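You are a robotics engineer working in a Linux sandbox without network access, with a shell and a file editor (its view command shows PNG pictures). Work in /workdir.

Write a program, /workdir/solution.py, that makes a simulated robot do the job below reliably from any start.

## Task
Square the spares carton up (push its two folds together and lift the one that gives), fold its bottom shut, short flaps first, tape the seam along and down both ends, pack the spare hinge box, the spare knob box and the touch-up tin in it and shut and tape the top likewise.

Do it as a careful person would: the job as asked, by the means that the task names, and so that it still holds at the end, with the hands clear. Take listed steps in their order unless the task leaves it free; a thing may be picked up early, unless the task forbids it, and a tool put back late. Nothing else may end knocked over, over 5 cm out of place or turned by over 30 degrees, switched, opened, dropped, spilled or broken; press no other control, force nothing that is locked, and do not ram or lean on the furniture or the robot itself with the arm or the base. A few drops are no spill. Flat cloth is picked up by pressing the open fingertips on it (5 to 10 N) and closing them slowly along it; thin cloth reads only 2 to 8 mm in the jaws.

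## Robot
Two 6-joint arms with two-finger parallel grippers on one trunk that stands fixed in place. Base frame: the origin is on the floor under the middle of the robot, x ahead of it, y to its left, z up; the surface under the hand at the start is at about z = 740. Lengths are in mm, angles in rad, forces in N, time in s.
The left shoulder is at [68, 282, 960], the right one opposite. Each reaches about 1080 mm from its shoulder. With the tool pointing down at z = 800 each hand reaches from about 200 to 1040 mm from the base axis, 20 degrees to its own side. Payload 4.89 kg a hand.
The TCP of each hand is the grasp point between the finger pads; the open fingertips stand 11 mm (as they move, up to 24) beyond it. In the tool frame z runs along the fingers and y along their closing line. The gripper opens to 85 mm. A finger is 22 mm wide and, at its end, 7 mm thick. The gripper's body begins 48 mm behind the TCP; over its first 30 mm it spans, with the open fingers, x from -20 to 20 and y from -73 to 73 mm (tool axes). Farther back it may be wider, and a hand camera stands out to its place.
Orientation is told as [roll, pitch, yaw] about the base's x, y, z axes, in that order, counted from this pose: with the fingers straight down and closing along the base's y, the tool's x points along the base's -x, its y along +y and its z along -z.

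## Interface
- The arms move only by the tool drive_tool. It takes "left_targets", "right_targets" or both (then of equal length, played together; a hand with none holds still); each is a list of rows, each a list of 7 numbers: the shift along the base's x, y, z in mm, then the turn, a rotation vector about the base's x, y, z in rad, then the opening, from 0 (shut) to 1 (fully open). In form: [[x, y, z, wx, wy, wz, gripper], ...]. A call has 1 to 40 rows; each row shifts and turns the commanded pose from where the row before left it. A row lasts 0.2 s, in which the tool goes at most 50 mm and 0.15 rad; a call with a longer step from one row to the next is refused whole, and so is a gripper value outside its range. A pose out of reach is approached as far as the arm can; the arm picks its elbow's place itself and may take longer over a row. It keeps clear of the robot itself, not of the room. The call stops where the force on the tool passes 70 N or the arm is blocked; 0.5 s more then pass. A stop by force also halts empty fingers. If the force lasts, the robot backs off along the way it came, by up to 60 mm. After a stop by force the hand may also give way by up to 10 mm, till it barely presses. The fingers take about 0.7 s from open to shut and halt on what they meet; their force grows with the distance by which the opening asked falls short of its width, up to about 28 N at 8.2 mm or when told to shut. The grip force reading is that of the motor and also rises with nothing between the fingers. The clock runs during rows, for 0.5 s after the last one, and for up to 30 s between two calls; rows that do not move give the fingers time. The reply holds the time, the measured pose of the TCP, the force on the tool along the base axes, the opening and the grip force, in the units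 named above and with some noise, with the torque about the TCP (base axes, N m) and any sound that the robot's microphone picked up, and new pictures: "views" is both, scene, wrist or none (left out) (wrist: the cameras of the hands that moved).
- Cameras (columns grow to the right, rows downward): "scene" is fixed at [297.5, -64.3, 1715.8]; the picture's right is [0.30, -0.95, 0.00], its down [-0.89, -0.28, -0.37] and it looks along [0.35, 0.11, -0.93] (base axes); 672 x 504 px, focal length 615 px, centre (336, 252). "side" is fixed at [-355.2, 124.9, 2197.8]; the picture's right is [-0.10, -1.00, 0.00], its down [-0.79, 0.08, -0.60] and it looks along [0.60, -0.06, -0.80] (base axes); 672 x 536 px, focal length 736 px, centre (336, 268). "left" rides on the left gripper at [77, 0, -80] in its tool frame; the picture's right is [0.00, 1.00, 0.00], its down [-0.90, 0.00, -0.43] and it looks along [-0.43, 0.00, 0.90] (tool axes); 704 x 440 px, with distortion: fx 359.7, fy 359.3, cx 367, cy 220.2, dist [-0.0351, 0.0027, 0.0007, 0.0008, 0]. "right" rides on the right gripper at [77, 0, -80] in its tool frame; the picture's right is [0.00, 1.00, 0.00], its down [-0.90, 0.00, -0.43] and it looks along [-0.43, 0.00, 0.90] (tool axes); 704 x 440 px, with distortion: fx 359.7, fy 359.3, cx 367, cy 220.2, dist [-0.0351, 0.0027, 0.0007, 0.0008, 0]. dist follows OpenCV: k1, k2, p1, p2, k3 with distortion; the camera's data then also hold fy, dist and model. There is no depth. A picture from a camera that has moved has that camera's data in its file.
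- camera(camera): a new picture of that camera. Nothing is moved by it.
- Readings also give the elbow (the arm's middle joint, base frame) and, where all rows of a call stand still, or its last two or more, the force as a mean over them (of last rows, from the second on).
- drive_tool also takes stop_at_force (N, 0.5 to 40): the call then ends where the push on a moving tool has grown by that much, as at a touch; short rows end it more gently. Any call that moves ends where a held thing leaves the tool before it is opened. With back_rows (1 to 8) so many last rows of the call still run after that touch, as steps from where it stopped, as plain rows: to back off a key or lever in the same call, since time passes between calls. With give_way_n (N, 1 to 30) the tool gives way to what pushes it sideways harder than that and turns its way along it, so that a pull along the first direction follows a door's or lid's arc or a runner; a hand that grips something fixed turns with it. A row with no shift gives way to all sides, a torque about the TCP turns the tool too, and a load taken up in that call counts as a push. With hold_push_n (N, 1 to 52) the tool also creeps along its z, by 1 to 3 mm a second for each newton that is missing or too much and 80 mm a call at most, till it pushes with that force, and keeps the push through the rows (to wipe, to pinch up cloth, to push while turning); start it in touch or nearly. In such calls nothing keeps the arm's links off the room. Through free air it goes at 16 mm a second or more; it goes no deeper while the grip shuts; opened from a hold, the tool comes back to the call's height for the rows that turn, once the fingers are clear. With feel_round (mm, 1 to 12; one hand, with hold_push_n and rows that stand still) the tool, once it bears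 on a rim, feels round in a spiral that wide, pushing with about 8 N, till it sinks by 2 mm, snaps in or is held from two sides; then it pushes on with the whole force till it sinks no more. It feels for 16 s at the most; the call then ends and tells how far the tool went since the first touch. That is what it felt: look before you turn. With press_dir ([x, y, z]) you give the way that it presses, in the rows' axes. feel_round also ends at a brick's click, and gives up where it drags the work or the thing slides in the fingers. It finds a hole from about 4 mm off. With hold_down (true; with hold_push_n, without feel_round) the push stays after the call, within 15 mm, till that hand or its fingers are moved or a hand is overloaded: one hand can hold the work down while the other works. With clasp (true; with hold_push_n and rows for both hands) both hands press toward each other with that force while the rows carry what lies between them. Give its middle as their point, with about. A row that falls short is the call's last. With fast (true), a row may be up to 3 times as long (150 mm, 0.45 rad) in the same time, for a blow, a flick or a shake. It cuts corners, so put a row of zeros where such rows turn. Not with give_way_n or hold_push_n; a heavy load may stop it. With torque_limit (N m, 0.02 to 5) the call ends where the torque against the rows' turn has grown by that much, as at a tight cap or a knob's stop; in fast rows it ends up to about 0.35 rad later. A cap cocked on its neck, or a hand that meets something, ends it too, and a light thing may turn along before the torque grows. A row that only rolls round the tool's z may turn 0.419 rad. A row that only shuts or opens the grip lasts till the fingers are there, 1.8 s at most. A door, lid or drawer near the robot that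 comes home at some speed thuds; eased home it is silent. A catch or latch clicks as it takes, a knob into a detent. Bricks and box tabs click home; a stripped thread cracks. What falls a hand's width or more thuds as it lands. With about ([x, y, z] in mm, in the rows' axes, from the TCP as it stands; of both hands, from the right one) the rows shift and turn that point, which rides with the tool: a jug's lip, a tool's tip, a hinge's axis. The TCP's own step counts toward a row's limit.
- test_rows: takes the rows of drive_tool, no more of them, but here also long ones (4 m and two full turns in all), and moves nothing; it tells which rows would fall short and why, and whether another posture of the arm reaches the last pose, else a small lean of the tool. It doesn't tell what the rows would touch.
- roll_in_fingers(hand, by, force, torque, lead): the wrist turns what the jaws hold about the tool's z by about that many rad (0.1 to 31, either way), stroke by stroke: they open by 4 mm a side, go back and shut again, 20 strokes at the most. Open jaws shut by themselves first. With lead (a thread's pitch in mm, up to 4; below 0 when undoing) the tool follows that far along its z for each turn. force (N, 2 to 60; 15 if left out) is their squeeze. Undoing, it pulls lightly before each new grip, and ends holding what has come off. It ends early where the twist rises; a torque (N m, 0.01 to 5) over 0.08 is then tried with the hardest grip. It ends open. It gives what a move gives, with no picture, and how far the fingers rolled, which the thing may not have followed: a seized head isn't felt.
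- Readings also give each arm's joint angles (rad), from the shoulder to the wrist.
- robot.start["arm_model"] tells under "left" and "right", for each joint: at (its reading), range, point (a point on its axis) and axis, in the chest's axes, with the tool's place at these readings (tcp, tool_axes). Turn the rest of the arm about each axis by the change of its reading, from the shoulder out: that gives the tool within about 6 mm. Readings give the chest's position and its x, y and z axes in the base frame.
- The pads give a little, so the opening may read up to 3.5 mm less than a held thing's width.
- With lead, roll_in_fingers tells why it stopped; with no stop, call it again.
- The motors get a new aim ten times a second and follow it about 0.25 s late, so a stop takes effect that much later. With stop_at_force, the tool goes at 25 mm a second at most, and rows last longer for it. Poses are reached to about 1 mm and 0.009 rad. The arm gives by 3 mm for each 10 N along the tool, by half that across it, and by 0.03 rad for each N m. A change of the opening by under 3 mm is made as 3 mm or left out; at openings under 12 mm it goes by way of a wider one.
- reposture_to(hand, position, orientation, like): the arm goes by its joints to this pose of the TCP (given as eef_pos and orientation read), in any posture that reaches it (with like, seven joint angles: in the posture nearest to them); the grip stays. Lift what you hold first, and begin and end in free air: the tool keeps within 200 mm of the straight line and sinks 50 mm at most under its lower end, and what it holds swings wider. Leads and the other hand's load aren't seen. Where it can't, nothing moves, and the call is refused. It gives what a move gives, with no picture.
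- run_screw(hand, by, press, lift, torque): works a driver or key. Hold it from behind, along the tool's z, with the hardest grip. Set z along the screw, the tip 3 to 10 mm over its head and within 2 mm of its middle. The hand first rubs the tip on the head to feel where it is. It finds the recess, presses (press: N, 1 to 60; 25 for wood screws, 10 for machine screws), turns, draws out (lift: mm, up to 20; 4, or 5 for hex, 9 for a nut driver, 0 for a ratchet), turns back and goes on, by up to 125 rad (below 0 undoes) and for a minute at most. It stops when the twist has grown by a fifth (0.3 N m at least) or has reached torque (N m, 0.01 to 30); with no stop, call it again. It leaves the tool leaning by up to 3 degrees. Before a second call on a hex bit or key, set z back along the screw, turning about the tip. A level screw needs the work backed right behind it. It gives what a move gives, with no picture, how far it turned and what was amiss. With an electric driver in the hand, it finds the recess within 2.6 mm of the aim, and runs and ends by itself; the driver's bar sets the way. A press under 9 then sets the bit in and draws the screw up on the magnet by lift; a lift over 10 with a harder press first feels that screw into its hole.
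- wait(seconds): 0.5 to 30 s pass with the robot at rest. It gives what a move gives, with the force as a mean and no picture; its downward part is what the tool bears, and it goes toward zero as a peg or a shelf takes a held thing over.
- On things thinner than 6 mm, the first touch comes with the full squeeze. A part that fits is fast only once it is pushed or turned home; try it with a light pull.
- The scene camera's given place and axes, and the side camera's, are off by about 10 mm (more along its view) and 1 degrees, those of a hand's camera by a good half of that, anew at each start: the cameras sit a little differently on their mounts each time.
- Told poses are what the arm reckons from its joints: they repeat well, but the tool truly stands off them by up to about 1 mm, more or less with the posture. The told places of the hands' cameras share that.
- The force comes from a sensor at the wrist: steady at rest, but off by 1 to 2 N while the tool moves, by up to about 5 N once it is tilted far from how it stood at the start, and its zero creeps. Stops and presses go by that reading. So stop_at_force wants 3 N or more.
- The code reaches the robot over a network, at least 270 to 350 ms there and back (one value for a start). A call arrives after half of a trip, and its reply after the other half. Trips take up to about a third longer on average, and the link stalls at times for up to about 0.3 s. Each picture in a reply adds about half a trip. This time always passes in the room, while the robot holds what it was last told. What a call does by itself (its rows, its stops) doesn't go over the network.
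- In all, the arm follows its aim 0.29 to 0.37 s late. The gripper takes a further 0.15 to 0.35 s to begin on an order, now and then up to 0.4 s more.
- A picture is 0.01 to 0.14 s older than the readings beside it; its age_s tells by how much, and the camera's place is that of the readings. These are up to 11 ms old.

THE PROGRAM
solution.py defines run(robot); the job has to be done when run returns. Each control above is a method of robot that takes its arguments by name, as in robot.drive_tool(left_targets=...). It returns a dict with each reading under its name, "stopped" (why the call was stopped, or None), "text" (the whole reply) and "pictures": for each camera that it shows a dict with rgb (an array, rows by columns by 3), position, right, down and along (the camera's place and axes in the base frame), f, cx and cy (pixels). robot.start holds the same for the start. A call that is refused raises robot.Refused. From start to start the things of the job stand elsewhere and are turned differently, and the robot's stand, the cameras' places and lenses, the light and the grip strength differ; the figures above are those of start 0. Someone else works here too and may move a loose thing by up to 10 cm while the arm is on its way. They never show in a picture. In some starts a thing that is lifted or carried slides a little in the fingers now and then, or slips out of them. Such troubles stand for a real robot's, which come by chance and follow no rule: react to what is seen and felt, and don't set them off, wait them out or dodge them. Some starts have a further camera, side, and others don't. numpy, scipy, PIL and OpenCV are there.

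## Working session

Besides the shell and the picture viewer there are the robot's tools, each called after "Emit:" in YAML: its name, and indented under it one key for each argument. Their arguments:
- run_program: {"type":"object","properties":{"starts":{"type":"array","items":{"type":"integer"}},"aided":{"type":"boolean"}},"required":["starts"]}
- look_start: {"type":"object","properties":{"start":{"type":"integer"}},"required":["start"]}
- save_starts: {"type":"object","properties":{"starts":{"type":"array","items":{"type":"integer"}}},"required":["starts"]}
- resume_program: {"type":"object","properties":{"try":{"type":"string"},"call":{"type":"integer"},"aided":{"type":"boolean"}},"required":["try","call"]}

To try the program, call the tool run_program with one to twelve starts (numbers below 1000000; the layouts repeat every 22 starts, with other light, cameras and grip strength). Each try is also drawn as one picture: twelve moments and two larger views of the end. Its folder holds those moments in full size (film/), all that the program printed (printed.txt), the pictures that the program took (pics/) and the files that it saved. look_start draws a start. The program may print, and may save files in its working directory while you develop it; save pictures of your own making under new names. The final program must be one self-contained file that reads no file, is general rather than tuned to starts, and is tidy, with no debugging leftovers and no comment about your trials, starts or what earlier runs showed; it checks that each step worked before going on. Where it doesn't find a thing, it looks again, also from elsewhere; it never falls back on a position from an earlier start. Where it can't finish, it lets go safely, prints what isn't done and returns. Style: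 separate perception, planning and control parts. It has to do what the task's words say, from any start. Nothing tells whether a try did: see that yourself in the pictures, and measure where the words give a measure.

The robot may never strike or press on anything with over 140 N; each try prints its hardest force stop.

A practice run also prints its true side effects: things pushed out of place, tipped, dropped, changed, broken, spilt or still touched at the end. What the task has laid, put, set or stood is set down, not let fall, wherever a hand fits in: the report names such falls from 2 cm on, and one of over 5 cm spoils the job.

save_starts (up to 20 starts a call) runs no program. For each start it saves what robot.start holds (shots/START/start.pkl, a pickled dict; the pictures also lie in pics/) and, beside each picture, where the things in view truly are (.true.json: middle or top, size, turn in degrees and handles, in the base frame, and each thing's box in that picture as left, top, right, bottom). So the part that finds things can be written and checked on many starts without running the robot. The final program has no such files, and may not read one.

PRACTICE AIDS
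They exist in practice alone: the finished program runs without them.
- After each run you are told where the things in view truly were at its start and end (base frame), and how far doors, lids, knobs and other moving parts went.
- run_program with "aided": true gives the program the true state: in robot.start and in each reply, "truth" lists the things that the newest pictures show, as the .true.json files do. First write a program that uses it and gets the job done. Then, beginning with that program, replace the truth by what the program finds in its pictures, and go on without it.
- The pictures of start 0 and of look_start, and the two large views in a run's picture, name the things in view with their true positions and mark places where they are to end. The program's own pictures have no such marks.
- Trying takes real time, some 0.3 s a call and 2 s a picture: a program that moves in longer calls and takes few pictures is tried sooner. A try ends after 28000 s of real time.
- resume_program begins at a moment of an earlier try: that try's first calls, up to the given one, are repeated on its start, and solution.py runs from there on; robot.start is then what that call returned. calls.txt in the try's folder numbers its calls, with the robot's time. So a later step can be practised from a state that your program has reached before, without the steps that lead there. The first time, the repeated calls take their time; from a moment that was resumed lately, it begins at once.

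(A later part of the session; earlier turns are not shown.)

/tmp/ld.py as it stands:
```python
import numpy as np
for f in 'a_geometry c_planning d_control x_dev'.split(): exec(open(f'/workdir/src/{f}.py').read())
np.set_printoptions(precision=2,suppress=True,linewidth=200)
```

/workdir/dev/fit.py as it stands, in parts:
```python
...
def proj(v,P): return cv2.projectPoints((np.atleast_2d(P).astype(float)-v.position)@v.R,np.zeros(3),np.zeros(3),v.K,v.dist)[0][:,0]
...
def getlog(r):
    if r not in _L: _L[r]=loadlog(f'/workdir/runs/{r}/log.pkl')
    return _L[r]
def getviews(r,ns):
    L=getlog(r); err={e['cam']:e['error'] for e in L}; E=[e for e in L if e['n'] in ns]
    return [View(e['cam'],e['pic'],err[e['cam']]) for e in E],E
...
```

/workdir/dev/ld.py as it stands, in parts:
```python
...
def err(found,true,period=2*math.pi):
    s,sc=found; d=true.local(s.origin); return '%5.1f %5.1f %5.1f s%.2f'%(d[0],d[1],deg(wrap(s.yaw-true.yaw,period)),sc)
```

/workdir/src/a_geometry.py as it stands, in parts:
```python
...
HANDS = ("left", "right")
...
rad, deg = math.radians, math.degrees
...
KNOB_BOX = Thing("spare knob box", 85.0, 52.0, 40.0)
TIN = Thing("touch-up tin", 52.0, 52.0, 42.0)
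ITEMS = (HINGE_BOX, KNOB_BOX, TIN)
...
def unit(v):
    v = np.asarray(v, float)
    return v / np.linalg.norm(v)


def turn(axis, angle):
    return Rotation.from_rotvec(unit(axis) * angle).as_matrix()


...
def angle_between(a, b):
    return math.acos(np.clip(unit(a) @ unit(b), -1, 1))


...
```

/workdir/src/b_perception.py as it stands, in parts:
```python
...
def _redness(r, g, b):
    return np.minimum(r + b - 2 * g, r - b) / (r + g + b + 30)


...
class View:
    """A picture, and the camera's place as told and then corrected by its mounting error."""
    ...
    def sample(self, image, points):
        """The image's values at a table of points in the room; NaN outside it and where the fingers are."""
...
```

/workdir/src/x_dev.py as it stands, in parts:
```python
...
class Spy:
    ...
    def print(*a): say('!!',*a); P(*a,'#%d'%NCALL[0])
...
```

```bash
cd /workdir; cat src/b_perception.py
```

```text
# ======================================================================================
# Perception: cameras
# ======================================================================================

def _warmth(r, b):
    return (r - b) / (r + b + 20)


def _redness(r, g, b):
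    return np.minimum(r + b - 2 * g, r - b) / (r + g + b + 30)


def _blueness(r, g, b):
    return (b - np.maximum(r, g)) / (r + g + b + 30)


def _greenness(r, g, b):
    return (g - np.maximum(r, b)) / (r + g + b + 30)


def _verdict(measure, no, yes):
    """-1 where a measure says no, 1 where it says yes, and a ramp between."""
    return np.clip(2 * (measure - no) / (yes - no) - 1, -1, 1)


def _table_tint(r, g, b):
    """Likeness to the grey that most of the picture's middle greys have."""
    grey = (np.abs(_warmth(r, b)) < 0.12) & (g > 85) & (g < 200)
    light, warmth = np.log(g + 10), _warmth(r, b)
    off = np.hypot((light - np.median(light[grey])) / 0.3, (warmth - np.median(warmth[grey])) / 0.1)
    return -2 * np.clip(off - 0.5, 0, 1)


def _print_paint(r, g, b):
    """Likeness to a label or a lid: without colour, and bright or full of fine contrast."""
    light = np.log(g + 15)
    detail = cv2.GaussianBlur(np.abs(cv2.GaussianBlur(light, (0, 0), 0.8) - cv2.GaussianBlur(light, (0, 0), 3)), (0, 0), 2)
    colour = np.maximum(np.abs(_warmth(r, b)), 2 * _greenness(r, g, b))
    return np.minimum(_verdict(colour, 0.28, 0.14), np.maximum(_verdict(detail, 0.015, 0.06), _verdict(g, 175, 215)))


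TINTS = {
    "table": _table_tint,
    "warm": lambda r, g, b: _warmth(r, b),
    "white": lambda r, g, b: 4 * np.log(np.minimum(np.minimum(r, g), b) + 15),
    "card": lambda r, g, b: 7 * np.clip(_warmth(r, b), 0.04, 0.32),
    "red": lambda r, g, b: 9 * np.clip(_redness(r, g, b), 0.03, 0.25),
    "blue": lambda r, g, b: 11 * np.clip(_blueness(r, g, b), 0.03, 0.21),
    "green": lambda r, g, b: 11 * np.clip(_greenness(r, g, b), 0.01, 0.19),
    "red paint": lambda r, g, b: _verdict(_redness(r, g, b), 0.04, 0.18),
    "blue paint": lambda r, g, b: _verdict(_blueness(r, g, b), 0.04, 0.12),
    "green paint": lambda r, g, b: _verdict(_greenness(r, g, b), 0.02, 0.08),
    "tape": lambda r, g, b: 0.4 * _verdict(_warmth(r, b), 0.25, 0.6),
    "print": _print_paint,
}


class View:
    """A picture, and the camera's place as told and then corrected by its mounting error."""

    def __init__(self, camera, picture, error=np.zeros(6)):
        self.camera, self.picture = camera, picture
        self.rgb = np.asarray(picture["rgb"])
        told = Rotation.from_matrix(np.column_stack([picture["right"], picture["down"], picture["along"]])).as_matrix()
        self.position = np.array(picture["position"], float) + told @ error[:3]
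        self.R = told @ Rotation.from_rotvec(error[3:]).as_matrix()
        self.K = np.array([[picture["f"], 0, picture["cx"]], [0, picture.get("fy", picture["f"]), picture["cy"]], [0, 0, 1]])
        self.dist = np.array(picture.get("dist", np.zeros(5)), float)
        self.tints = {}

    def tint(self, name, blur=0.7):
        """How much each pixel has of a colour; at a clear edge it steps by 1 to 2."""
        key = (name, round(blur, 1))
        if key not in self.tints:
            self.tints[key] = cv2.GaussianBlur(TINTS[name](*cv2.split(self.rgb.astype(np.float32))), (0, 0), key[1])
        return self.tints[key]

    def directions(self, pixels):
        """Where these pixels look, in the camera's own axes."""
        flat = cv2.undistortPoints(np.asarray(pixels, float).reshape(-1, 1, 2), self.K, self.dist).reshape(-1, 2)
        rays = np.column_stack([flat, np.ones(len(flat))])
        return rays / np.linalg.norm(rays, axis=1, keepdims=True)

    def sees(self, points):
        return np.isfinite(self.sample(self.tint("warm"), points[None])[0])

    def sample(self, image, points):
        """The image's values at a table of points in the room; NaN outside it and where the fingers are."""
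        local = (points - self.position).astype(np.float32) @ self.R.astype(np.float32)
        depth = np.maximum(local[..., 2], 1.0)
        x, y = np.clip(local[..., 0] / depth, -2, 2), np.clip(local[..., 1] / depth, -2, 2)
        (k1, k2, p1, p2, k3), r2 = self.dist.astype(np.float32), x * x + y * y
        stretch = 1 + r2 * (k1 + r2 * (k2 + r2 * k3))
        u = self.K[0, 0] * (x * stretch + 2 * p1 * x * y + p2 * (r2 + 2 * x * x)) + self.K[0, 2]
        v = self.K[1, 1] * (y * stretch + 2 * p2 * x * y + p1 * (r2 + 2 * y * y)) + self.K[1, 2]
        if self.camera in HANDS:
            u[(y > 0.08) & (np.abs(x) > 0.29)] = -9
        return cv2.remap(image, u.astype(np.float32), v.astype(np.float32), cv2.INTER_LINEAR,
                         borderValue=(math.nan,) * 4)


def matched_rays(views):
    """Pairs of rays that see the same spot: (index of a view, its rays, index of another, its rays)."""
    sift, matcher, spots = cv2.SIFT_create(1500), cv2.BFMatcher(), []
    for view in views:
        points, looks = sift.detectAndCompute(cv2.cvtColor(view.rgb, cv2.COLOR_RGB2GRAY), None)
        spots.append((view.directions([point.pt for point in points]), looks) if len(points) > 1 else None)
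    for i, j in itertools.combinations([k for k, found in enumerate(spots) if found], 2):
        good = [best for best, second in matcher.knnMatch(spots[i][1], spots[j][1], k=2)
                if best.distance < 0.8 * second.distance]
        a, b = spots[i][0][[m.queryIdx for m in good]], spots[j][0][[m.trainIdx for m in good]]
        miss, distance = ray_miss(views[i], a, views[j], b)
        keep = (np.abs(miss) < 0.06) & (distance > 180)
        if keep.sum() >= 8:
            yield i, a[keep], j, b[keep]


def ray_miss(view_a, a, view_b, b):
    """By what angle pairs of rays miss each other, and how far from the nearer camera they come closest."""
    a, b, base = a @ view_a.R.T, b @ view_b.R.T, view_b.position - view_a.position
    normal = np.cross(a, b)
    area = (normal * normal).sum(axis=1) + 1e-9
    distances = [(np.cross(base, ray) * normal).sum(axis=1) / area for ray in (b, a)]
    return normal @ base / np.sqrt(area) / np.hypot(*distances), np.minimum(*distances)


def mounting_errors(views):
    """How each hand's camera sits off its told place: the correction under which its rays meet."""
    pairs, scale = list(matched_rays(views)), np.tile([5.0, 5.0, 5.0, 0.01, 0.01, 0.01], 2)

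    def misses(values):
        errors = dict(zip(HANDS, (values * scale).reshape(2, 6)))
        fixed = [View(view.camera, view.picture, errors[view.camera]) for view in views]
        return np.concatenate([ray_miss(fixed[i], a, fixed[j], b)[0] / 0.001 for i, a, j, b in pairs] + [values * 0.5])

    values = np.zeros(12)
    for tolerance in (8.0, 3.0, 1.0):
        values = least_squares(misses, values, loss="cauchy", f_scale=tolerance).x
    for hand in HANDS:
        if sum(len(a) for i, a, j, _ in pairs if views[i].camera == views[j].camera == hand) < 100:
            raise Trouble(f"the {hand} hand's camera sees too little to be calibrated")
    return dict(zip(HANDS, (values * scale).reshape(2, 6)))


class Eyes:
    """Takes pictures, and knows how the hands' cameras sit on their mounts."""

    def __init__(self, robot):
        self.robot, self.errors = robot, {}
        self.fixed_cameras = [camera for camera in ("scene", "side") if camera in robot.start["pictures"]]

    def view(self, camera):
        picture = self.robot.camera(camera=camera)["pictures"][camera]
        return View(camera, picture, self.errors.get(camera, np.zeros(6)))

    def calibrate(self, views):
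        """Learns the mounting errors from these views and returns them corrected."""
        self.errors = mounting_errors(views)
        return [View(view.camera, view.picture, self.errors[view.camera]) for view in views]


# ======================================================================================
# Perception: finding things by their outlines
# ======================================================================================

class Edge(NamedTuple):
    """Points along an edge in a thing's own frame, and the ways from them in which a tint falls off."""
    tint: str
    points: np.ndarray
    outward: np.ndarray


class Shape(NamedTuple):
    """A thing's edges, how coarsely it can be searched for, and the score from which it counts as seen."""
    edges: list
    grain: float
    enough: float

    def seen_from(self, view, site):
        return self.edges

    def lifted(self, height):
        return self._replace(edges=[edge._replace(points=edge.points + Z * height) for edge in self.edges])


CARTON_SEEN = 0.4  # the score from which the opened carton counts as seen


class Solid(NamedTuple):
    """A shape of card panels (four corners each), whose outline depends on where it is seen from."""
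    panels: np.ndarray
    grain: float = 9.0

    def hides(self, eye, points):
        """Whether the lines of sight to these points meet a panel."""
        corner, a, b = (self.panels[:, 0], self.panels[:, 1] - self.panels[:, 0], self.panels[:, 3] - self.panels[:, 0])
        normal, rays = np.cross(a, b), points - eye
        share = ((corner - eye) * normal).sum(axis=1) / (rays @ normal.T + 1e-9)
        spots, inside = eye + rays[:, None] * share[..., None] - corner, True
        for side in (a, b):
            length = np.linalg.norm(side, axis=1)
            inside &= np.abs((spots * side).sum(axis=2) / length - length / 2) < length / 2 + 2
        return inside.any(axis=1)

    def seen_from(self, view, site):
        eye, points, outward = site.local(view.position), [], []
        for panel in self.panels:
            for a, b in zip(panel, np.roll(panel, 1, axis=0)):
                across = unit(np.cross(b - a, a - eye))
                edge = line("card", a, b, across * np.sign(across @ (a - panel.mean(axis=0))),
                            round(np.linalg.norm(b - a) / 16))
                points.append(edge.points)
                outward.append(edge.outward)
        points, outward = np.vstack(points), np.vstack(outward)
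        keep = ~self.hides(eye, points + 4 * outward) & self.hides(eye, points - 4 * outward)
        keep &= view.sees(site.world(points))
        return [Edge("card", points[keep], outward[keep])] if keep.any() else []


def line(tint, a, b, outward, count):
    points = np.linspace(a, b, 2 * count + 1)[1::2]
    return Edge(tint, points, np.tile(np.asarray(outward, float), (count, 1)))


def joined(*edges):
    return Edge(edges[0].tint, np.vstack([e.points for e in edges]), np.vstack([e.outward for e in edges]))


def rectangle(tint, low, high, z, counts):
    (x0, y0), (x1, y1) = low, high
    return joined(line(tint, (x0, y0, z), (x1, y0, z), -Y, counts[0]), line(tint, (x0, y1, z), (x1, y1, z), Y, counts[0]),
                  line(tint, (x0, y0, z), (x0, y1, z), -X, counts[1]), line(tint, (x1, y0, z), (x1, y1, z), X, counts[1]))


def circle(tint, middle, radius, count, sign=1):
    angles = np.arange(count) * 2 * math.pi / count
    outward = np.column_stack([np.cos(angles), np.sin(angles), np.zeros(count)])
    return Edge(tint, middle + outward * radius, outward * sign)


def box_shape(item, band_tint):
    """The label on a box's top: a coloured band along one side, the rest white."""
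    a, b, band = item.length / 2, item.width / 2, item.width * 0.24
    return Shape([rectangle("white", (-a, -b), (a, band), item.height, (9, 7)),
                  rectangle(band_tint, (-a, band), (a, b), item.height, (9, 1))], 5.0, 0.5)


def lid_shape(item):
    """The dark groove round a tin's lid."""
    top = Z * item.height
    return Shape([joined(circle("white", top, 22.0, 24, -1), circle("white", top, 19.0, 24))], 1.5, 0.55)


TABLE_SHAPE = Shape([joined(*(edge for along, out in ((X, -Y), (Y, -X)) for edge in (
    line("table", along * 20, along * 200, out, 16), line("table", along * 20, along * 650, out, 24),
    line("table", along * -15, along * -130, -out, 16))))], 10.0, 0.25)  # the edges must end at the corner
SHAPES = {
    HINGE_BOX: box_shape(HINGE_BOX, "blue"),
    KNOB_BOX: box_shape(KNOB_BOX, "green"),
    TIN: lid_shape(TIN),
    GUN: Shape([joined(circle("red", ROLL + Z * 54, 36.5, 24),
                       rectangle("red", (-152.5, -27.5), (-23, -5.5), 42, (14, 4)))], 7.0, 0.55),
    CARTON: Shape([joined(*(edge for side in (-1, 1) for edge in (
        line("card", (-117, side * 55, 7), (-117, side * HALF_OPEN, 7), -X, 12),
        line("card", (291, side * 55, 9), (291, side * HALF_OPEN, 9), X, 12),
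        line("card", (-117, side * HALF_OPEN, 5), (48, side * HALF_OPEN, 5), Y * side, 10),
        line("card", (54, side * HALF_OPEN, 14), (291, side * HALF_OPEN, 14), Y * side, 14))))], 12.0, 0.4),
}
FAINT = 0.75  # a sighting with this share of the needed score is worth a closer look
SWINGS = {HINGE_BOX: math.pi, KNOB_BOX: math.pi, TIN: 0.0, GUN: math.pi, CARTON: rad(70)}  # of the yaws to try


def pixel_size(view, edge, place):
    middle = np.array([place[0], place[1], TABLE_Z + edge.points[:, 2].mean()])
    return float(np.linalg.norm(middle - view.position)) / view.K[0, 0]


def outline_scores(sights, places, spread, gain=1.0):
    """How well pairs of a view and an edge bear out each place (x, y, yaw): 1 if all of the edges show.

    Each edge point is judged by the tint at this distance to either side of it.
    """
    if len(places) > 10000:
        return np.concatenate([outline_scores(sights, part, spread, gain)
                               for part in np.array_split(places, len(places) // 5000)])
    x, y, yaw = places.T[:, :, None].astype(np.float32)
    c, s = np.cos(yaw), np.sin(yaw)

    def tints(view, edge, side):
        a, b, z = (edge.points + edge.outward * side * spread).T.astype(np.float32)
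        points = np.stack([x + c * a - s * b, y + s * a + c * b, np.broadcast_to(TABLE_Z + z, (len(x), len(z)))], axis=-1)
        blur = max(0.7, 0.35 * spread / pixel_size(view, edge, places.mean(axis=0)))
        return view.sample(view.tint(edge.tint, blur), points)

    steps = np.hstack([tints(view, edge, -1) - tints(view, edge, 1) for view, edge in sights])
    return np.nan_to_num(np.tanh(gain * steps)).mean(axis=1)


class Sighting(NamedTuple):
    site: Site
    score: float


def locate(views, shape, near, reach, swing):
    """The best place for a shape within reach (along e1, along e2) and swing (of yaw) of a site."""
    sights = [(view, edge) for view in views for edge in shape.seen_from(view, near)]
    if not sights:
        return Sighting(near, 0.0)
    size = max(np.linalg.norm(edge.points[:, :2], axis=1).max() for _, edge in sights)

    def grid(extents, step):
        ranges = [np.linspace(-extent, extent, 2 * math.ceil(extent * scale / step) + 1)
                  for extent, scale in zip(extents, (1, 1, size))]
        return np.array(np.meshgrid(*ranges)).reshape(3, -1).T

    places = grid((*np.broadcast_to(reach, 2), swing), 1.4 * shape.grain)
    places = places @ near.R.T + (*near.origin[:2], near.yaw)
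    scores, found = outline_scores(sights, places, shape.grain), []
    for _ in range(6):
        place = places[np.argmax(scores)]
        scores[np.linalg.norm((places - place) * (1, 1, size), axis=1) < 3 * shape.grain] = -1
        finest = min(shape.grain, max(1.0, 1.5 * min(pixel_size(*sight, place) for sight in sights)))
        for step in shape.grain * 0.6 ** np.arange(1, math.log(0.15 * finest / shape.grain, 0.6) + 1):
            nearby = place + grid((2 * step, 2 * step, 2 * step / size * (swing > 0)), step * 1.01)
            place = nearby[np.argmax(outline_scores(sights, nearby, max(finest, 1.3 * step), 0.4))]
        found.append((outline_scores(sights, place[None], min(shape.grain, 2 * finest))[0], tuple(place)))
    score, place = max(found)
    return Sighting(Site(place[:2], wrap(place[2])), float(score))


def search(view, thing, table):
    """The best place for a thing anywhere on the part of the table that a view from above shows."""
    sight = view.R[:, 2]
    middle = Site(view.position + sight * (TABLE_Z - view.position[2]) / sight[2], table.yaw)
    return locate([view], SHAPES[thing], middle, 300, SWINGS[thing])


def locate_carton(views, forms, near):
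    """The one of these forms that the views bear out best, and its sighting."""
    found = []
    for form in forms:
        shape = Solid(carton_panels(form))
        site = locate(views, shape, near, 120, rad(25)).site
        found.append((form, locate(views, shape, site, 1, 0.01)))
    return max(found, key=lambda entry: entry[1].score)


def bare_stretches(views, site, middle):
    """The names of the parts of the seam that show no tape: it is deeper in colour than card, or gleams white."""
    top, end, bare = middle + HALF_SHUT, LENGTH / 2 + BOARD, []
    parts = {"the right end": ((end, 0, top - 10), (end, 0, top - 48), X, 8),
             "the top": ((end - 5, 0, top), (5 - end, 0, top), Z, 24),
             "the left end": ((-end, 0, top - 10), (-end, 0, top - 48), -X, 8)}
    for name, part in parts.items():
        edge, depths = line("warm", *part), []
        for view in views:
            if (site.local(view.position) - edge.points[0]) @ edge.outward[0] > 0:
                points = site.world(edge.points[:, None] + np.outer([-12, -7, 7, 12, -42, -36, 36, 42], Y))
                warmth = view.sample(view.tint("warm"), points)
                depths.append(np.abs(warmth[:, :4] - warmth[:, 4:].mean(axis=1, keepdims=True)).mean(axis=1))
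        trace_tape(name, depths)
        if not depths or (np.nan_to_num(depths).max(axis=0) < 0.05).any():
            bare.append(name)
    return bare


# ======================================================================================
# Perception: finding things in any pose by their colours
# ======================================================================================

class Patch(NamedTuple):
    """Evenly spread points on the part of a thing that has one tint, and their normals, from the thing's middle."""
    tint: str
    points: np.ndarray
    normals: np.ndarray


def _spread(low, high, step):
    return np.linspace(low, high, 2 * max(1, round((high - low) / step)) + 1)[1::2]


def cuboid_skin(low, high, step):
    """Points on a cuboid's faces, each followed by its normal."""
    rows = []
    for axis, (bound, sign) in itertools.product(range(3), ((low, -1), (high, 1))):
        ranges = [[bound[k]] if k == axis else _spread(low[k], high[k], step) for k in range(3)]
        rows += [(*point, *np.eye(3)[axis] * sign) for point in itertools.product(*ranges)]
    return np.array(rows)


def cylinder_skin(middle, radius, height, step):
    """Points on an upright cylinder's wall and ends, each followed by its normal."""
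    def ring(r):
        return [turn(Z, angle) @ X for angle in _spread(0, 2 * math.pi, step / r)]

    rows = [(*(middle + out * radius + Z * z), *out) for out in ring(radius) for z in _spread(-height / 2, height / 2, step)]
    rows += [(*(middle + out * r + up * height / 2), *up) for r in _spread(0, radius, step) for out in ring(r) for up in (Z, -Z)]
    return np.array(rows)


def patch(tint, skin):
    skin = np.random.default_rng(0).permutation(skin).astype(np.float32)
    return Patch(tint, skin[:, :3], skin[:, 3:])


def box_body(item, paint):
    """A coloured box with a label on most of its top and of one long side."""
    half = np.array([item.length, item.width, item.height]) / 2
    skin = cuboid_skin(-half, half, 6.7)
    _, y, z, _, normal_y, normal_z = skin.T
    label = ((normal_z > 0) & (y < half[1] / 2)) | ((normal_y < 0) & (z < half[2] / 2))
    return [patch(paint, skin[~label]), patch("print", skin[label])]


def tin_body(item):
    """A bright tin with a red band under its lid."""
    skin = cylinder_skin(0 * Z, item.width / 2, item.height, 4.2)
    band = (skin[:, 2] > 4) & (skin[:, 2] < 17)
    return [patch("red paint", skin[band]), patch("print", skin[~band])]


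def gun_body():
    """The red handle and hub, the roll and the tape that leads to the roller; a plate hides part of the underside."""
    roll = cylinder_skin(ROLL, ROLL_RADIUS, 50, 7.5)
    roll = roll[(roll[:, 5] > -0.5) | (roll[:, 1] > ROLL[1] + 8)]
    hub = np.linalg.norm(roll[:, :2] - ROLL[:2], axis=1) < 37
    handle = cuboid_skin((-152.5, -28, -13), (-18, -5, 13), 7.5)
    roller = cylinder_skin(ROLLER, ROLLER_RADIUS, 50, 7.5)
    return [patch("red paint", np.vstack([handle[handle[:, 3] < 0.5], roll[hub]])),
            patch("tape", np.vstack([roll[~hub], roller[roller[:, 3:5].sum(axis=1) > 0.5]]))]


BODIES = {HINGE_BOX: box_body(HINGE_BOX, "blue paint"), KNOB_BOX: box_body(KNOB_BOX, "green paint"),
          TIN: tin_body(TIN), GUN: gun_body()}  # the first patch has the colour that gives the thing away
SKINS = {thing: np.vstack([part.points for part in body]) for thing, body in BODIES.items()}
BODY_SEEN = 0.3  # the score from which a body counts as seen


def under_middle(thing, R):
    """How far a thing reaches down from its middle in one orientation, or in each of several."""
    return -(R[..., 2, :] @ SKINS[thing].T).min(axis=-1)


class BodyFit:
    """Finds the pose in which a thing best covers its colours in some views; blocks may hide parts of it."""

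    def __init__(self, thing, views, blocks):
        self.thing, self.views, self.random = thing, views, np.random.default_rng(0)
        self.rays, self.depths = [], []
        for view in views:
            rows, columns = view.rgb.shape[:2]
            rays = view.directions(np.dstack(np.meshgrid(np.arange(0, columns, 2), np.arange(0, rows, 2)))) @ view.R.T
            depths = np.min([np.full(len(rays), 5000), *(block.depths(view.position, rays) for block in blocks)], axis=0)
            self.rays.append(rays)
            self.depths.append(cv2.resize(depths.reshape(rows // 2, -1).astype(np.float32), (columns, rows)))

    def evidence(self, p, R, blur, thinning=1):
        """For each pose and patch, how much of what the views show agrees with it, and how much they show."""
        sums = np.zeros((2, len(p), len(BODIES[self.thing])))
        turns = R.transpose(0, 2, 1).astype(np.float32)
        for k, (tint, points, normals) in enumerate(BODIES[self.thing]):
            points, normals = p[:, None].astype(np.float32) + points[::thinning] @ turns, normals[::thinning] @ turns
            for view, depths in zip(self.views, self.depths):
                sight = view.position.astype(np.float32) - points
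                distance = np.sqrt(np.einsum("ijk,ijk->ij", sight, sight))
                verdict, free = np.moveaxis(np.nan_to_num(view.sample(np.dstack([view.tint(tint, blur), depths]), points)), 2, 0)
                weight = np.maximum(np.einsum("ijk,ijk->ij", normals, sight) / distance, 0) * (distance < free + 8)
                sums[:, :, k] += (weight * verdict).sum(axis=1), weight.sum(axis=1)
        return sums

    def seeds(self, near, reach, foot, count=5000):
        """Random poses that put some point of the thing's telltale colour on a pixel of that colour."""
        tint, points, _ = BODIES[self.thing][0]
        eyes, rays = [], []
        for view, all_rays in zip(self.views, self.rays):
            lit = all_rays[(view.tint(tint)[::2, ::2].ravel() > 0) & (all_rays[:, 2] < -0.3)]
            lit = lit[np.linalg.norm(np.cross(near - view.position, lit), axis=1) < reach]
            eyes += [view.position] * len(lit)
            rays += list(lit)
        if not rays:
            return None
        pick = self.random.integers(len(rays), size=count)
        eyes, rays = np.array(eyes)[pick], np.array(rays)[pick]
        flat = Rotation.from_euler("xz", self.random.random((count, 2)) * 2 * math.pi // (math.pi, 1e-3) * (math.pi, 1e-3))
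        R, feet = flat.as_matrix(), np.full(count, foot or 0.0)
        if foot is None:
            R[count // 5:] = Rotation.random(count - count // 5, self.random).as_matrix()
            feet[::3] = self.random.uniform(0, 190, len(feet[::3]))
        offsets = np.einsum("ijk,ik->ij", R, points[self.random.integers(len(points), size=count)])
        heights = TABLE_Z + feet + under_middle(self.thing, R) + offsets[:, 2]
        return eyes + rays * ((heights - eyes[:, 2]) / rays[:, 2])[:, None] - offsets, R

    def improve(self, p, R, step, freedom, thinning):
        """Moves each pose toward the best of some random ones about a step away."""
        levers = np.sqrt(SKINS[self.thing].var(axis=0).sum() - SKINS[self.thing].var(axis=0))

        def stepped(steps):
            turns = Rotation.from_rotvec((steps[..., 3:] / levers).reshape(-1, 3)).as_matrix()
            new_R = np.repeat(R, steps.shape[1], axis=0) @ turns
            new_p = (p[:, None] + steps[..., :3]).reshape(-1, 3)
            new_p[:, 2] = np.maximum(new_p[:, 2], TABLE_Z + under_middle(self.thing, new_R))
            return new_p, new_R

        steps = self.random.normal(0, step, (len(p), 24, 6)) * freedom
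        steps = np.concatenate([steps, -steps], axis=1)
        agreement = self.evidence(*stepped(steps), max(1.5, step * 0.6), thinning)[0].sum(axis=1).reshape(len(p), -1)
        best = np.argsort(-agreement, axis=1)[:, :8, None]
        return stepped(np.take_along_axis(steps, best, axis=1).mean(axis=1, keepdims=True))

    def find(self, near, reach, foot=None):
        """The best pose within reach of a point, and its score. Given a foot, the thing lies flat at that height."""
        seeds = self.seeds(near, reach, foot)
        if seeds is None:
            return Pose(near, np.eye(3)), 0.0
        (p, R), freedom = seeds, np.ones(6) if foot is None else np.array([1, 1, 0, 0, 0, 1])
        for keep, step, thinning in ((40, 9, 6), (14, 6, 4), (5, 3.5, 2), (2, 2, 1), (1, 1, 1)):
            best = np.argsort(-self.evidence(p, R, max(1.5, step * 0.6), thinning)[0].sum(axis=1))[:keep]
            p, R = p[best], R[best]
            for _ in range(7):
                p, R = self.improve(p, R, step, freedom, thinning)
        agreed, shown = self.evidence(p, R, 1.0)[:, 0]
        return Pose(p[0], R[0]), float(min(agreed.sum() / (shown.sum() + 30), agreed[0] / (shown[0] + 5)))
```

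```bash
cd /workdir; cat src/x_dev.py; cat dev/fit.py; cat /tmp/t1.py; cat dev/ld.py; cat dev/res.py; ls runs | tail -30; nproc
```

```text
np.set_printoptions(precision=1,suppress=True,linewidth=200)
import pickle,time,base64,traceback
TRUTH={}; JOB=[None]; LOG=[]; STATE=None; FIRST=0; LAST=99; OUT=[]; SAVE=True; NCALL=[0]; PEEK=False
def say(*a):
    OUT.append(' '.join(str(x) for x in a))
def note(rep):
    for t in rep.get('truth') or []: TRUTH[t['name']]=t
    return rep.get('truth') or []
def cur_site():
    return JOB[0].scout.places.get(CARTON) if JOB[0] else None
def flaps(ts):
    o=[]
    for t in sorted(ts,key=lambda t:t['name']):
        if 'now' in t and 'carton' in t['name']:
            k=''.join(w[0] for w in t['name'].replace('spares carton','').split())
            if k not in('bw','rw') and abs(t['now'])>1.5: o.append(k+'=%.0f'%t['now'])
    return ' '.join(o)
def trace(tag,arms,truth=False):
    s=cur_site(); R=s.R if s else np.eye(3); x=''
    if truth and PEEK: x=flaps(note(arms.robot.camera(camera='scene')))
    say(' ',tag,'#%d'%NCALL[0],*[f"|{h[0]} F{arms.force(h)@R} w{arms.width(h):.1f}" for h in HANDS],x)
def note_roll(r): say('    roll',r.station.place,'%.0f'%r.station.tilt,r.offset,r.force(),'#%d'%NCALL[0],HEARD[0]); HEARD[0]=''
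HEARD=['']
def trace_tape(name,d): say('    tape',name,(np.nan_to_num(d).max(axis=0)*100).astype(int) if d else None)
TN={'tape gun':'red tape gun','carton':'spares carton'}
def trace_table(s): say('table',s.site.origin[:2],'%.1f s%.2f'%(deg(s.site.yaw),s.score))
def trace_seen(tag,thing,s):
    t=TRUTH.get(TN.get(thing.name,thing.name)); x=''
    if t and s: tr=Site(t['centre'],rad(t['yaw'])); x='err %s %.1f z%.0f t%s'%(tr.local(s.site.origin)[:2],deg(wrap(s.site.yaw-tr.yaw)) if thing is not TIN else 0,t['centre'][2]-740,t['tilt'])
    if s: say(' ',tag,thing.name,s.site.origin[:2],'%.0f s%.2f'%(deg(s.site.yaw),s.score),x)
    if LOG: LOG[-1]['tag']=tag+' '+thing.name
FORMS={v:k for k,v in list(globals().items()) if isinstance(v,Form)}
def trace_carton(views,forms,near,form,s):
    t=TRUTH.get('spares carton'); x=''
    if t: x='true %s y%.1f t%s '%(s.site.local(t['centre']),deg(wrap(rad(t['yaw'])-s.site.yaw,math.pi)),t['tilt'])+flaps(LASTTRUTH)
    say('  carton',FORMS.get(form,'tube%d'%form.skew),'#%d'%NCALL[0],near.local(s.site.origin)[:2],'%.1f s%.2f'%(deg(wrap(s.site.yaw-near.yaw)),s.score),x)
    for e in LOG[-len(views):]: e.update(tag='carton',near=(near.origin,near.yaw),forms=[tuple(f) for f in forms],form=tuple(form),site=(s.site.origin,s.site.yaw))
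LASTTRUTH=[]
class Spy:
    def __init__(s,robot): s.r=robot; s.start=robot.start; s.Refused=robot.Refused
    def drive_tool(s,**k):
        NCALL[0]+=1; r=s.r.drive_tool(**k)
        if r['stopped'] and 'as much as' not in r['stopped']: say('    STOP #%d'%NCALL[0],r['stopped'][:160],np.array(r['left_eef_pos']),np.array(r['right_eef_pos']),r['left_width'],r['right_width'],'t%.0f'%r['time_s'])
        h=str(r.get('heard') or ''); HEARD[0]+=h and h+' '
        if h.replace('rip','').replace('snap','').strip(', '): say('    HEARD #%d'%NCALL[0],h)
        return r
    def camera(s,camera):
        NCALL[0]+=1; r=s.r.camera(camera=camera); LASTTRUTH[:]=note(r); p=dict(r['pictures'][camera]); p['png']=cv2.imencode('.png',np.asarray(p.pop('rgb'))[:,:,::-1])[1]
        LOG.append(dict(tag='',n=NCALL[0],cam=camera,pic=p,truth=list(LASTTRUTH),error=JOB[0].scout.eyes.errors.get(camera,np.zeros(6)))); return r
def pack_site(s): return s and (s.origin[:2].tolist(),s.yaw)
def get_state(j):
    sc=j.scout; return dict(n=NCALL[0],err={k:v.tolist() for k,v in sc.eyes.errors.items()},table=pack_site(sc.table),A=pack_site(j.turning_site),B=pack_site(j.taping_site),places={t.name:pack_site(s) for t,s in sc.places.items()},home=pack_site(j.gun_home),left=pack_site(j.gun_left_at),opened=j.carton_opened,g={h:j.arms.aim[h].g for h in HANDS})
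def set_state(j,d):
    sc=j.scout; U=lambda v:v and Site(*v); NCALL[0]=d['n']; sc.eyes.errors={k:np.array(v) for k,v in d['err'].items()}; sc.set_table(U(d['table'])); j.turning_site,j.taping_site=U(d['A']),U(d['B'])
    for t in (*ITEMS,GUN,CARTON):
        if t.name in d['places']: sc.note(t,U(d['places'][t.name]))
    j.gun_home,j.gun_left_at,j.carton_opened=U(d['home']),U(d['left']),d['opened']
def run(robot):
    note(robot.start); t0=time.time(); job=JOB[0]=Job(Spy(robot)); states={}; global print; P=print
    def print(*a): say('!!',*a); P(*a,'#%d'%NCALL[0])
    if STATE: set_state(job,STATE)
    steps=list(job.steps())
    try:
        for index,(name,step) in enumerate(steps):
            if not FIRST<=index<=LAST: continue
            if index: states[index]=get_state(job)
            say('STEP',index,name,'#%d t%.0f real%.0f'%(NCALL[0],job.arms.reply['time_s'],time.time()-t0))
            if not job.attempt(name,step): P('GAVE UP at',index,name); break
            if index==0:
                say('errors',job.scout.eyes.errors['left']*(1,1,1,1e3,1e3,1e3),job.scout.eyes.errors['right']*(1,1,1,1e3,1e3,1e3))
                t=TRUTH.get('red tape gun'); say('table',job.scout.table.origin[:2],'%.1f'%deg(job.scout.table.yaw),t and job.scout.table.local(t['centre']),'A',job.turning_site.origin[:2],'%.0f'%deg(job.turning_site.yaw),'B',job.taping_site.origin[:2],'%.0f'%deg(job.taping_site.yaw))
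        else: P('DONE')
    except Exception: P(traceback.format_exc()[-900:])
    finally:
        print=P; P('calls',NCALL[0],'real %.0f'%(time.time()-t0)); open('out.txt','w').write('\n'.join(OUT)+'\n'); pickle.dump(LOG,open('log.pkl','wb')); pickle.dump(states,open('states.pkl','wb'))
import sys,time; exec(open('/workdir/dev/ld.py').read())
BYNAME={'hinge':HINGE_BOX,'knob':KNOB_BOX,'tin':TIN,'gun':GUN}
def proj(v,P): return cv2.projectPoints((np.atleast_2d(P).astype(float)-v.position)@v.R,np.zeros(3),np.zeros(3),v.K,v.dist)[0][:,0]
def overlay(v,thing,pose,size=220):
    d=np.linalg.norm(pose.p-v.position); h=(thing.length*0.55+25)*360/d; c=proj(v,pose.p)[0]; k=size/(2*h)
    im=cv2.warpAffine(v.rgb,np.array([[k,0,size/2-k*c[0]],[0,k,size/2-k*c[1]]]),(size,size),flags=cv2.INTER_CUBIC)
    for part,col in zip(BODIES[thing],((255,255,0),(255,0,255))):
        P=pose.p+part.points@pose.R.T; N=part.normals@pose.R.T; P=P[((v.position-P)*N).sum(1)>0]
        if len(P):
            for u in (proj(v,P)-c)*k+size/2:
                if abs(u).max()<1e4: cv2.circle(im,(int(round(u[0])),int(round(u[1]))),0,col,-1)
    return im
_L={}
def getlog(r):
    if r not in _L: _L[r]=loadlog(f'/workdir/runs/{r}/log.pkl')
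    return _L[r]
def getviews(r,ns):
    L=getlog(r); err={e['cam']:e['error'] for e in L}; E=[e for e in L if e['n'] in ns]
    return [View(e['cam'],e['pic'],err[e['cam']]) for e in E],E
def report(thing,pose,score,E):
    ts=[t for e in E for t in e['truth'] if t['name']==TN.get(thing.name,thing.name)]
    tilt=deg(angle_between(pose.R[:,2],Z)); x=''
    if ts: t=ts[-1]; x='err %s dyaw %.0f truetilt %s'%(np.round(pose.p-t['centre'],1),deg(wrap(math.atan2(pose.R[1,0],pose.R[0,0])-rad(t['yaw']))),t['tilt'])
    return '%s s%.2f tilt%.0f foot%.0f %s'%(thing.name[-9:],score,tilt,pose.p[2]-740-under_middle(thing,pose.R),x)
exec(open('/workdir/dev/fit.py').read())
print({t.name:[len(p.points) for p in b] for t,b in BODIES.items()})
rows=[]
def go(r,ns,name,near,reach,foot=None):
    V,E=getviews(r,ns); th=BYNAME[name]; t0=time.time(); pose,s=BodyFit(th,V,[]).find(np.array([*near,780.]),reach,foot)
    print(r,[e['n'] for e in E],report(th,pose,s,E),'%.1fs'%(time.time()-t0)); ims=[overlay(v,th,pose,200) for v in V[:3]]; rows.extend(ims+[np.zeros((200,200,3),np.uint8)]*(3-len(ims)))
print([(e['n'],e['cam']) for e in getlog('042_start3') if 145<e['n']<160],[(e['n'],e['cam']) for e in getlog('042_start44') if e['n']>642])
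go('042_start3',[149,151,156],'gun',(794,-252),300)
go('042_start44',[645,647,653],'gun',(848,-184),300)
go('042_start63',[38],'tin',(650,0),350); go('042_start63',[38,40],'tin',(650,0),350)
go('042_start63',[38,40],'hinge',(650,0),350); go('042_start63',[38,40],'knob',(650,0),350)
cv2.imwrite('/workdir/v/a.png',np.vstack([np.hstack(rows[i:i+6]) for i in range(0,len(rows),6)])[:,:,::-1])
import numpy as np
for f in 'a_geometry b_perception c_planning d_control e_job x_dev'.split(): exec(compile(open(f'/workdir/src/{f}.py').read(),f,'exec'))
np.set_printoptions(precision=2,suppress=True,linewidth=200)
exec(open('/workdir/dev/logs.py').read())
def ortho(view,site,z,w,h,res):
    i,j=np.meshgrid(np.arange(w)-w/2+.5,np.arange(h)-h/2+.5); P=site.world(np.dstack([i*res,-j*res,np.full(i.shape,z)]))
    return np.nan_to_num(view.sample(view.rgb.astype(np.float32),P)).astype(np.uint8)
def truth_of(L):
    T={}
    for e in L:
        for t in e['truth']: T[t['name']]=t
    return T
def tsite(t): return Site(t['centre'],rad(t['yaw']))
def ttable(T): return Site(Site(T['red tape gun']['centre'],rad(-45)).at(-816,-219),rad(-45))
def err(found,true,period=2*math.pi):
    s,sc=found; d=true.local(s.origin); return '%5.1f %5.1f %5.1f s%.2f'%(d[0],d[1],deg(wrap(s.yaw-true.yaw,period)),sc)
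import sys,pickle
run,k=sys.argv[1],int(sys.argv[2]); st=pickle.load(open(f'/workdir/runs/{run}/states.pkl','rb'))[k]
print('STATE=',st,'; FIRST=',k); sys.stderr.write('resume %s call %d\n'%(run,st['n']))
027_start0
028_start0
029_start0
030_start0
031_start0
032_start0
033_start0
034_start0
035_start0
036_start0
037_start0
038_start10
038_start12
038_start18
038_start3
038_start4
038_start5
038_start8
038_start9
039_start1
040_start1
041_start12
041_start3
041_start9
042_start12
042_start3
042_start44
042_start61
042_start63
042_start65
2
```

View /workdir/v/a.png

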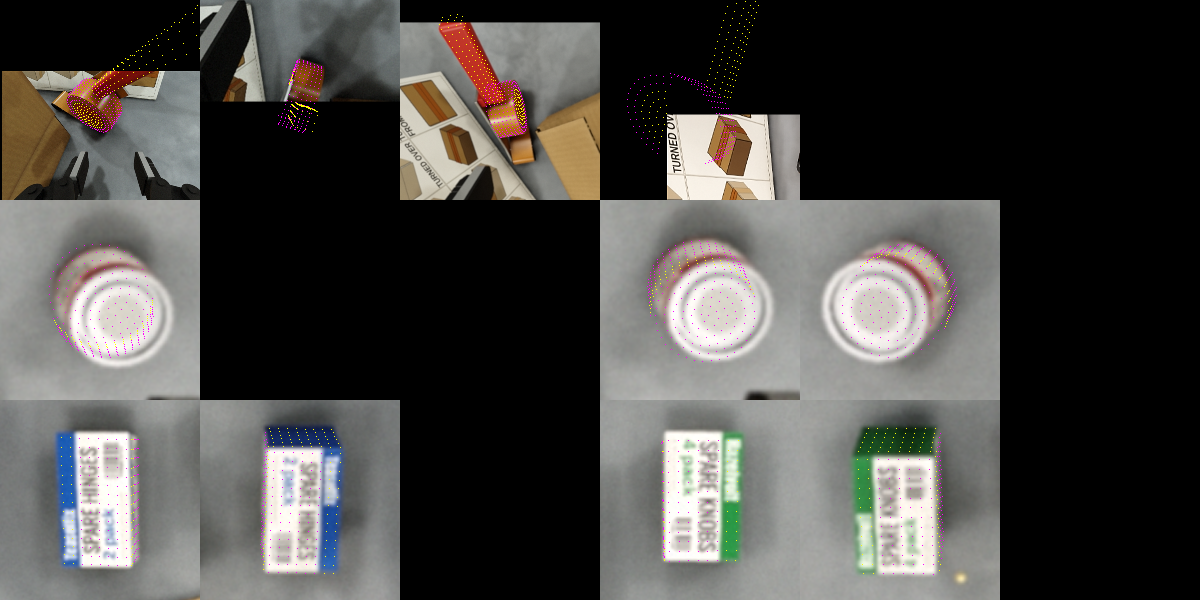

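```bash
cd /workdir; cat dev/crops.py; cat > /tmp/t2.py <<'E'
exec(open('/workdir/dev/fit.py').read())
import glob
C=[]
for f in sorted(glob.glob('/workdir/runs/04[12]_*/log.pkl')):
    r=f.split('/')[-2]; L=getlog(r); err={e['cam']:e['error'] for e in L}
    for e in L:
        if e['cam'] not in HANDS: continue
        for t in e['truth']:
            if t['name']=='touch-up tin':
                v=View(e['cam'],e['pic'],err[e['cam']]); c=np.array(t['centre'],float); d=v.position-c
                u=proj(v,c)[0]
                if 40<u[0]<660 and 40<u[1]<400: C.append((np.linalg.norm(d),deg(angle_between(d,Z)),r,e['n'],v,c,t))
print(len(C))
sel=sorted([c for c in C if c[1]>32],key=lambda c:c[0])[:24]
ims=[]
for d,a,r,n,v,c,t in sel:
    h=48*360/d; u=proj(v,c)[0]; k=100/h
    im=cv2.warpAffine(v.rgb,np.array([[k,0,100-k*u[0]],[0,k,100-k*u[1]]]),(200,200),flags=cv2.INTER_CUBIC)
    cv2.putText(im,'%s:%d %d %d'%(r[9:],n,d,a),(2,12),0,0.42,(255,255,0),1); ims.append(im)
ims+=[np.zeros((200,200,3),np.uint8)]*(-len(ims)%6)
cv2.imwrite('/workdir/v/a.png',np.vstack([np.hstack(ims[i:i+6]) for i in range(0,len(ims),6)])[:,:,::-1])
print(sel[0][6])
E
python3 /tmp/t2.py
```

```text
import sys; exec(open('/workdir/dev/ld.py').read())
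import glob
name=sys.argv[1]; half=float(sys.argv[2]); ims=[]
def proj(v,P):
    return cv2.projectPoints((np.atleast_2d(P)-v.position)@v.R,np.zeros(3),np.zeros(3),v.K,v.dist)[0][:,0]
for r in sys.argv[3:]:
    L=loadlog(f'/workdir/runs/{r}/log.pkl'); err={e['cam']:e['error'] for e in L}; row=[]
    for e in L:
        t=[t for t in e['truth'] if t['name']==name]
        if not t or e['cam'] not in HANDS: continue
        v=View(e['cam'],e['pic'],err[e['cam']]); c=np.array(t[0]['centre'],float); d=(c-v.position)@v.R[:,2]
        u=proj(v,c)[0]; h=half*360/d
        if d>520 or not(h<u[0]<704-h and h<u[1]<440-h): continue
        row.append(cv2.resize(cv2.getRectSubPix(v.rgb,(int(2*h),int(2*h)),tuple(u.astype(float))),(100,100),interpolation=cv2.INTER_CUBIC))
    idx=np.unique(np.linspace(0,len(row)-1,12).astype(int)); row=[row[i] for i in idx]; row+=[np.zeros((100,100,3),np.uint8)]*(12-len(row)); ims.append(np.hstack(row))
cv2.imwrite('/workdir/v/a.png',np.vstack(ims)[:,:,::-1])
194
{'name': 'touch-up tin', 'centre': [669.0, 122.0, 761.0], 'size': [52.0, 52.0, 42.0], 'yaw': -83.0, 'tilt': 0, 'foot_top_z': [740.0, 782.0]}
```

View /workdir/v/a.png

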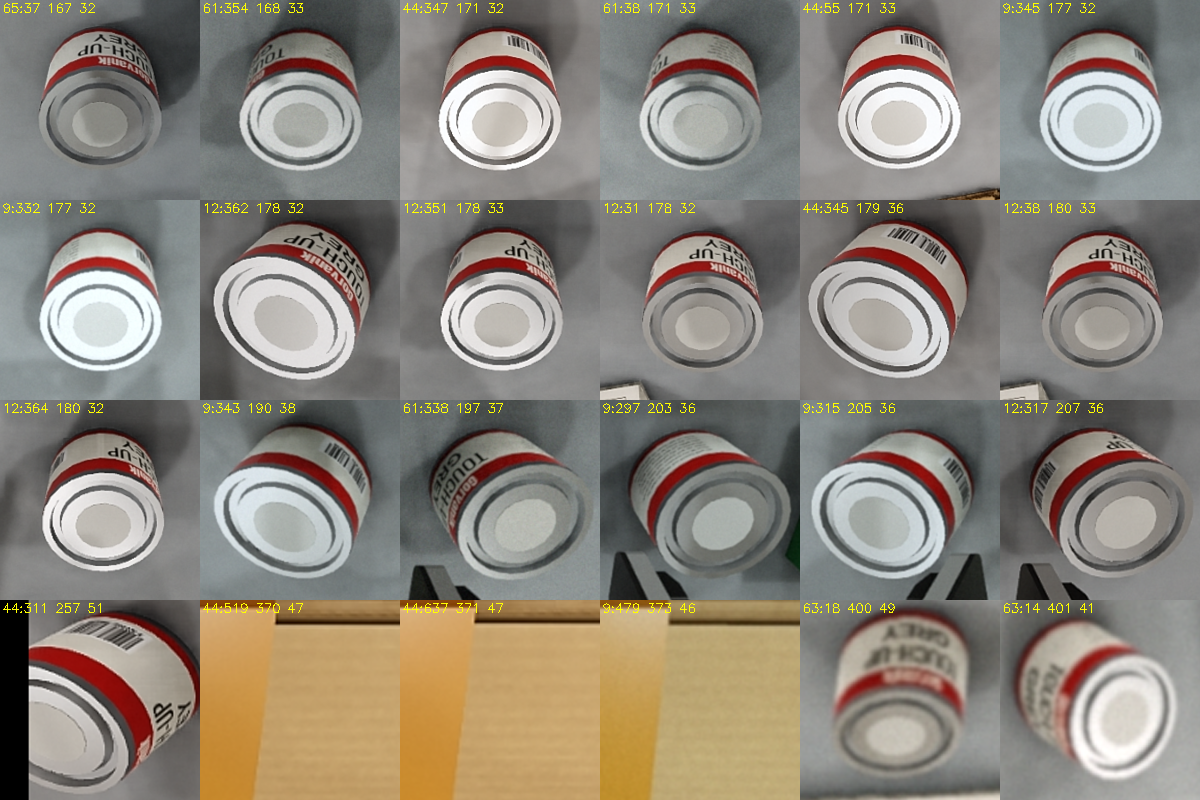

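```bash
cd /workdir; cat > /tmp/t3.py <<'E'
exec(open('/workdir/dev/fit.py').read())
for r,n in (('042_start44',311),('042_start44',345),('041_start9',297),('041_start9',343),('042_start63',18),('042_start63',14),('042_start63',38),('042_start63',40)):
    V,E=getviews(r,[n]); v=V[0]; t=[t for t in E[0]['truth'] if t['name']=='touch-up tin'][0]; c=np.array(t['centre'],float)
    out=unit((v.position-c)*(1,1,0)); red=_redness(*cv2.split(v.rgb.astype(np.float32)))
    P=np.array([[c+turn(Z,a)@out*25.3+Z*z for a in (-.3,0,.3)] for z in range(-24,25,2)])
    print(r[9:],n,'%.0f'%deg(angle_between(v.position-c,Z)),(np.nanmean(v.sample(red,P),axis=1)*100).astype(int))
E
python3 /tmp/t3.py
```

```text
44 311 52 [                   0                    0                    5                   50                   58                    1                    0                    0                    0
                    0                    0                    0                    0                   -1                    0                    0                    2                   64
                   67                   66                   66                    5 -9223372036854775808 -9223372036854775808 -9223372036854775808]
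44 345 37 [ 0  2 25 52 23  0  0  0  0  0  0  0  0  0  0  0 17 59 60 59 46  4  0  0  0]
9 297 36 [-2 -1 12 33  8 -1 -3 -2 -2 -2 -2 -2 -2 -2 -2 -1  8 55 59 61 44  4 -2 -1 -1]
9 343 38 [-2  2 29 39  3 -2 -2 -2 -2 -2 -2 -2 -2 -2 -3 -1 22 57 58 58 30 -1 -1 -1 -1]
63 18 49 [ 2 17 20  4  0 -1 -2 -1 -1 -1 -2 -2 -2 -1  0  4 10 11 16 16  4  0 -1 -1 -1]
63 14 41 [ 6 17 12  3  0 -1 -1 -1 -1 -1 -1 -1 -1  0  1  9 27 40 36 19  5  0  0  0  0]
63 38 25 [ 3  3  2  1  0  0 -1 -1 -1 -1  0  0  1  2  5  8 10 12 10  6  3  1  0  0  0]
63 40 25 [ 4  4  3  2  0  0  0 -1 -1 -1 -1  0  0  2  5  9 14 17 16 11  5  2  1  0  0]/tmp/t3.py:6: RuntimeWarning: Mean of empty slice
  print(r[9:],n,'%.0f'%deg(angle_between(v.position-c,Z)),(np.nanmean(v.sample(red,P),axis=1)*100).astype(int))
/tmp/t3.py:6: RuntimeWarning: invalid value encountered in cast
  print(r[9:],n,'%.0f'%deg(angle_between(v.position-c,Z)),(np.nanmean(v.sample(red,P),axis=1)*100).astype(int))
```

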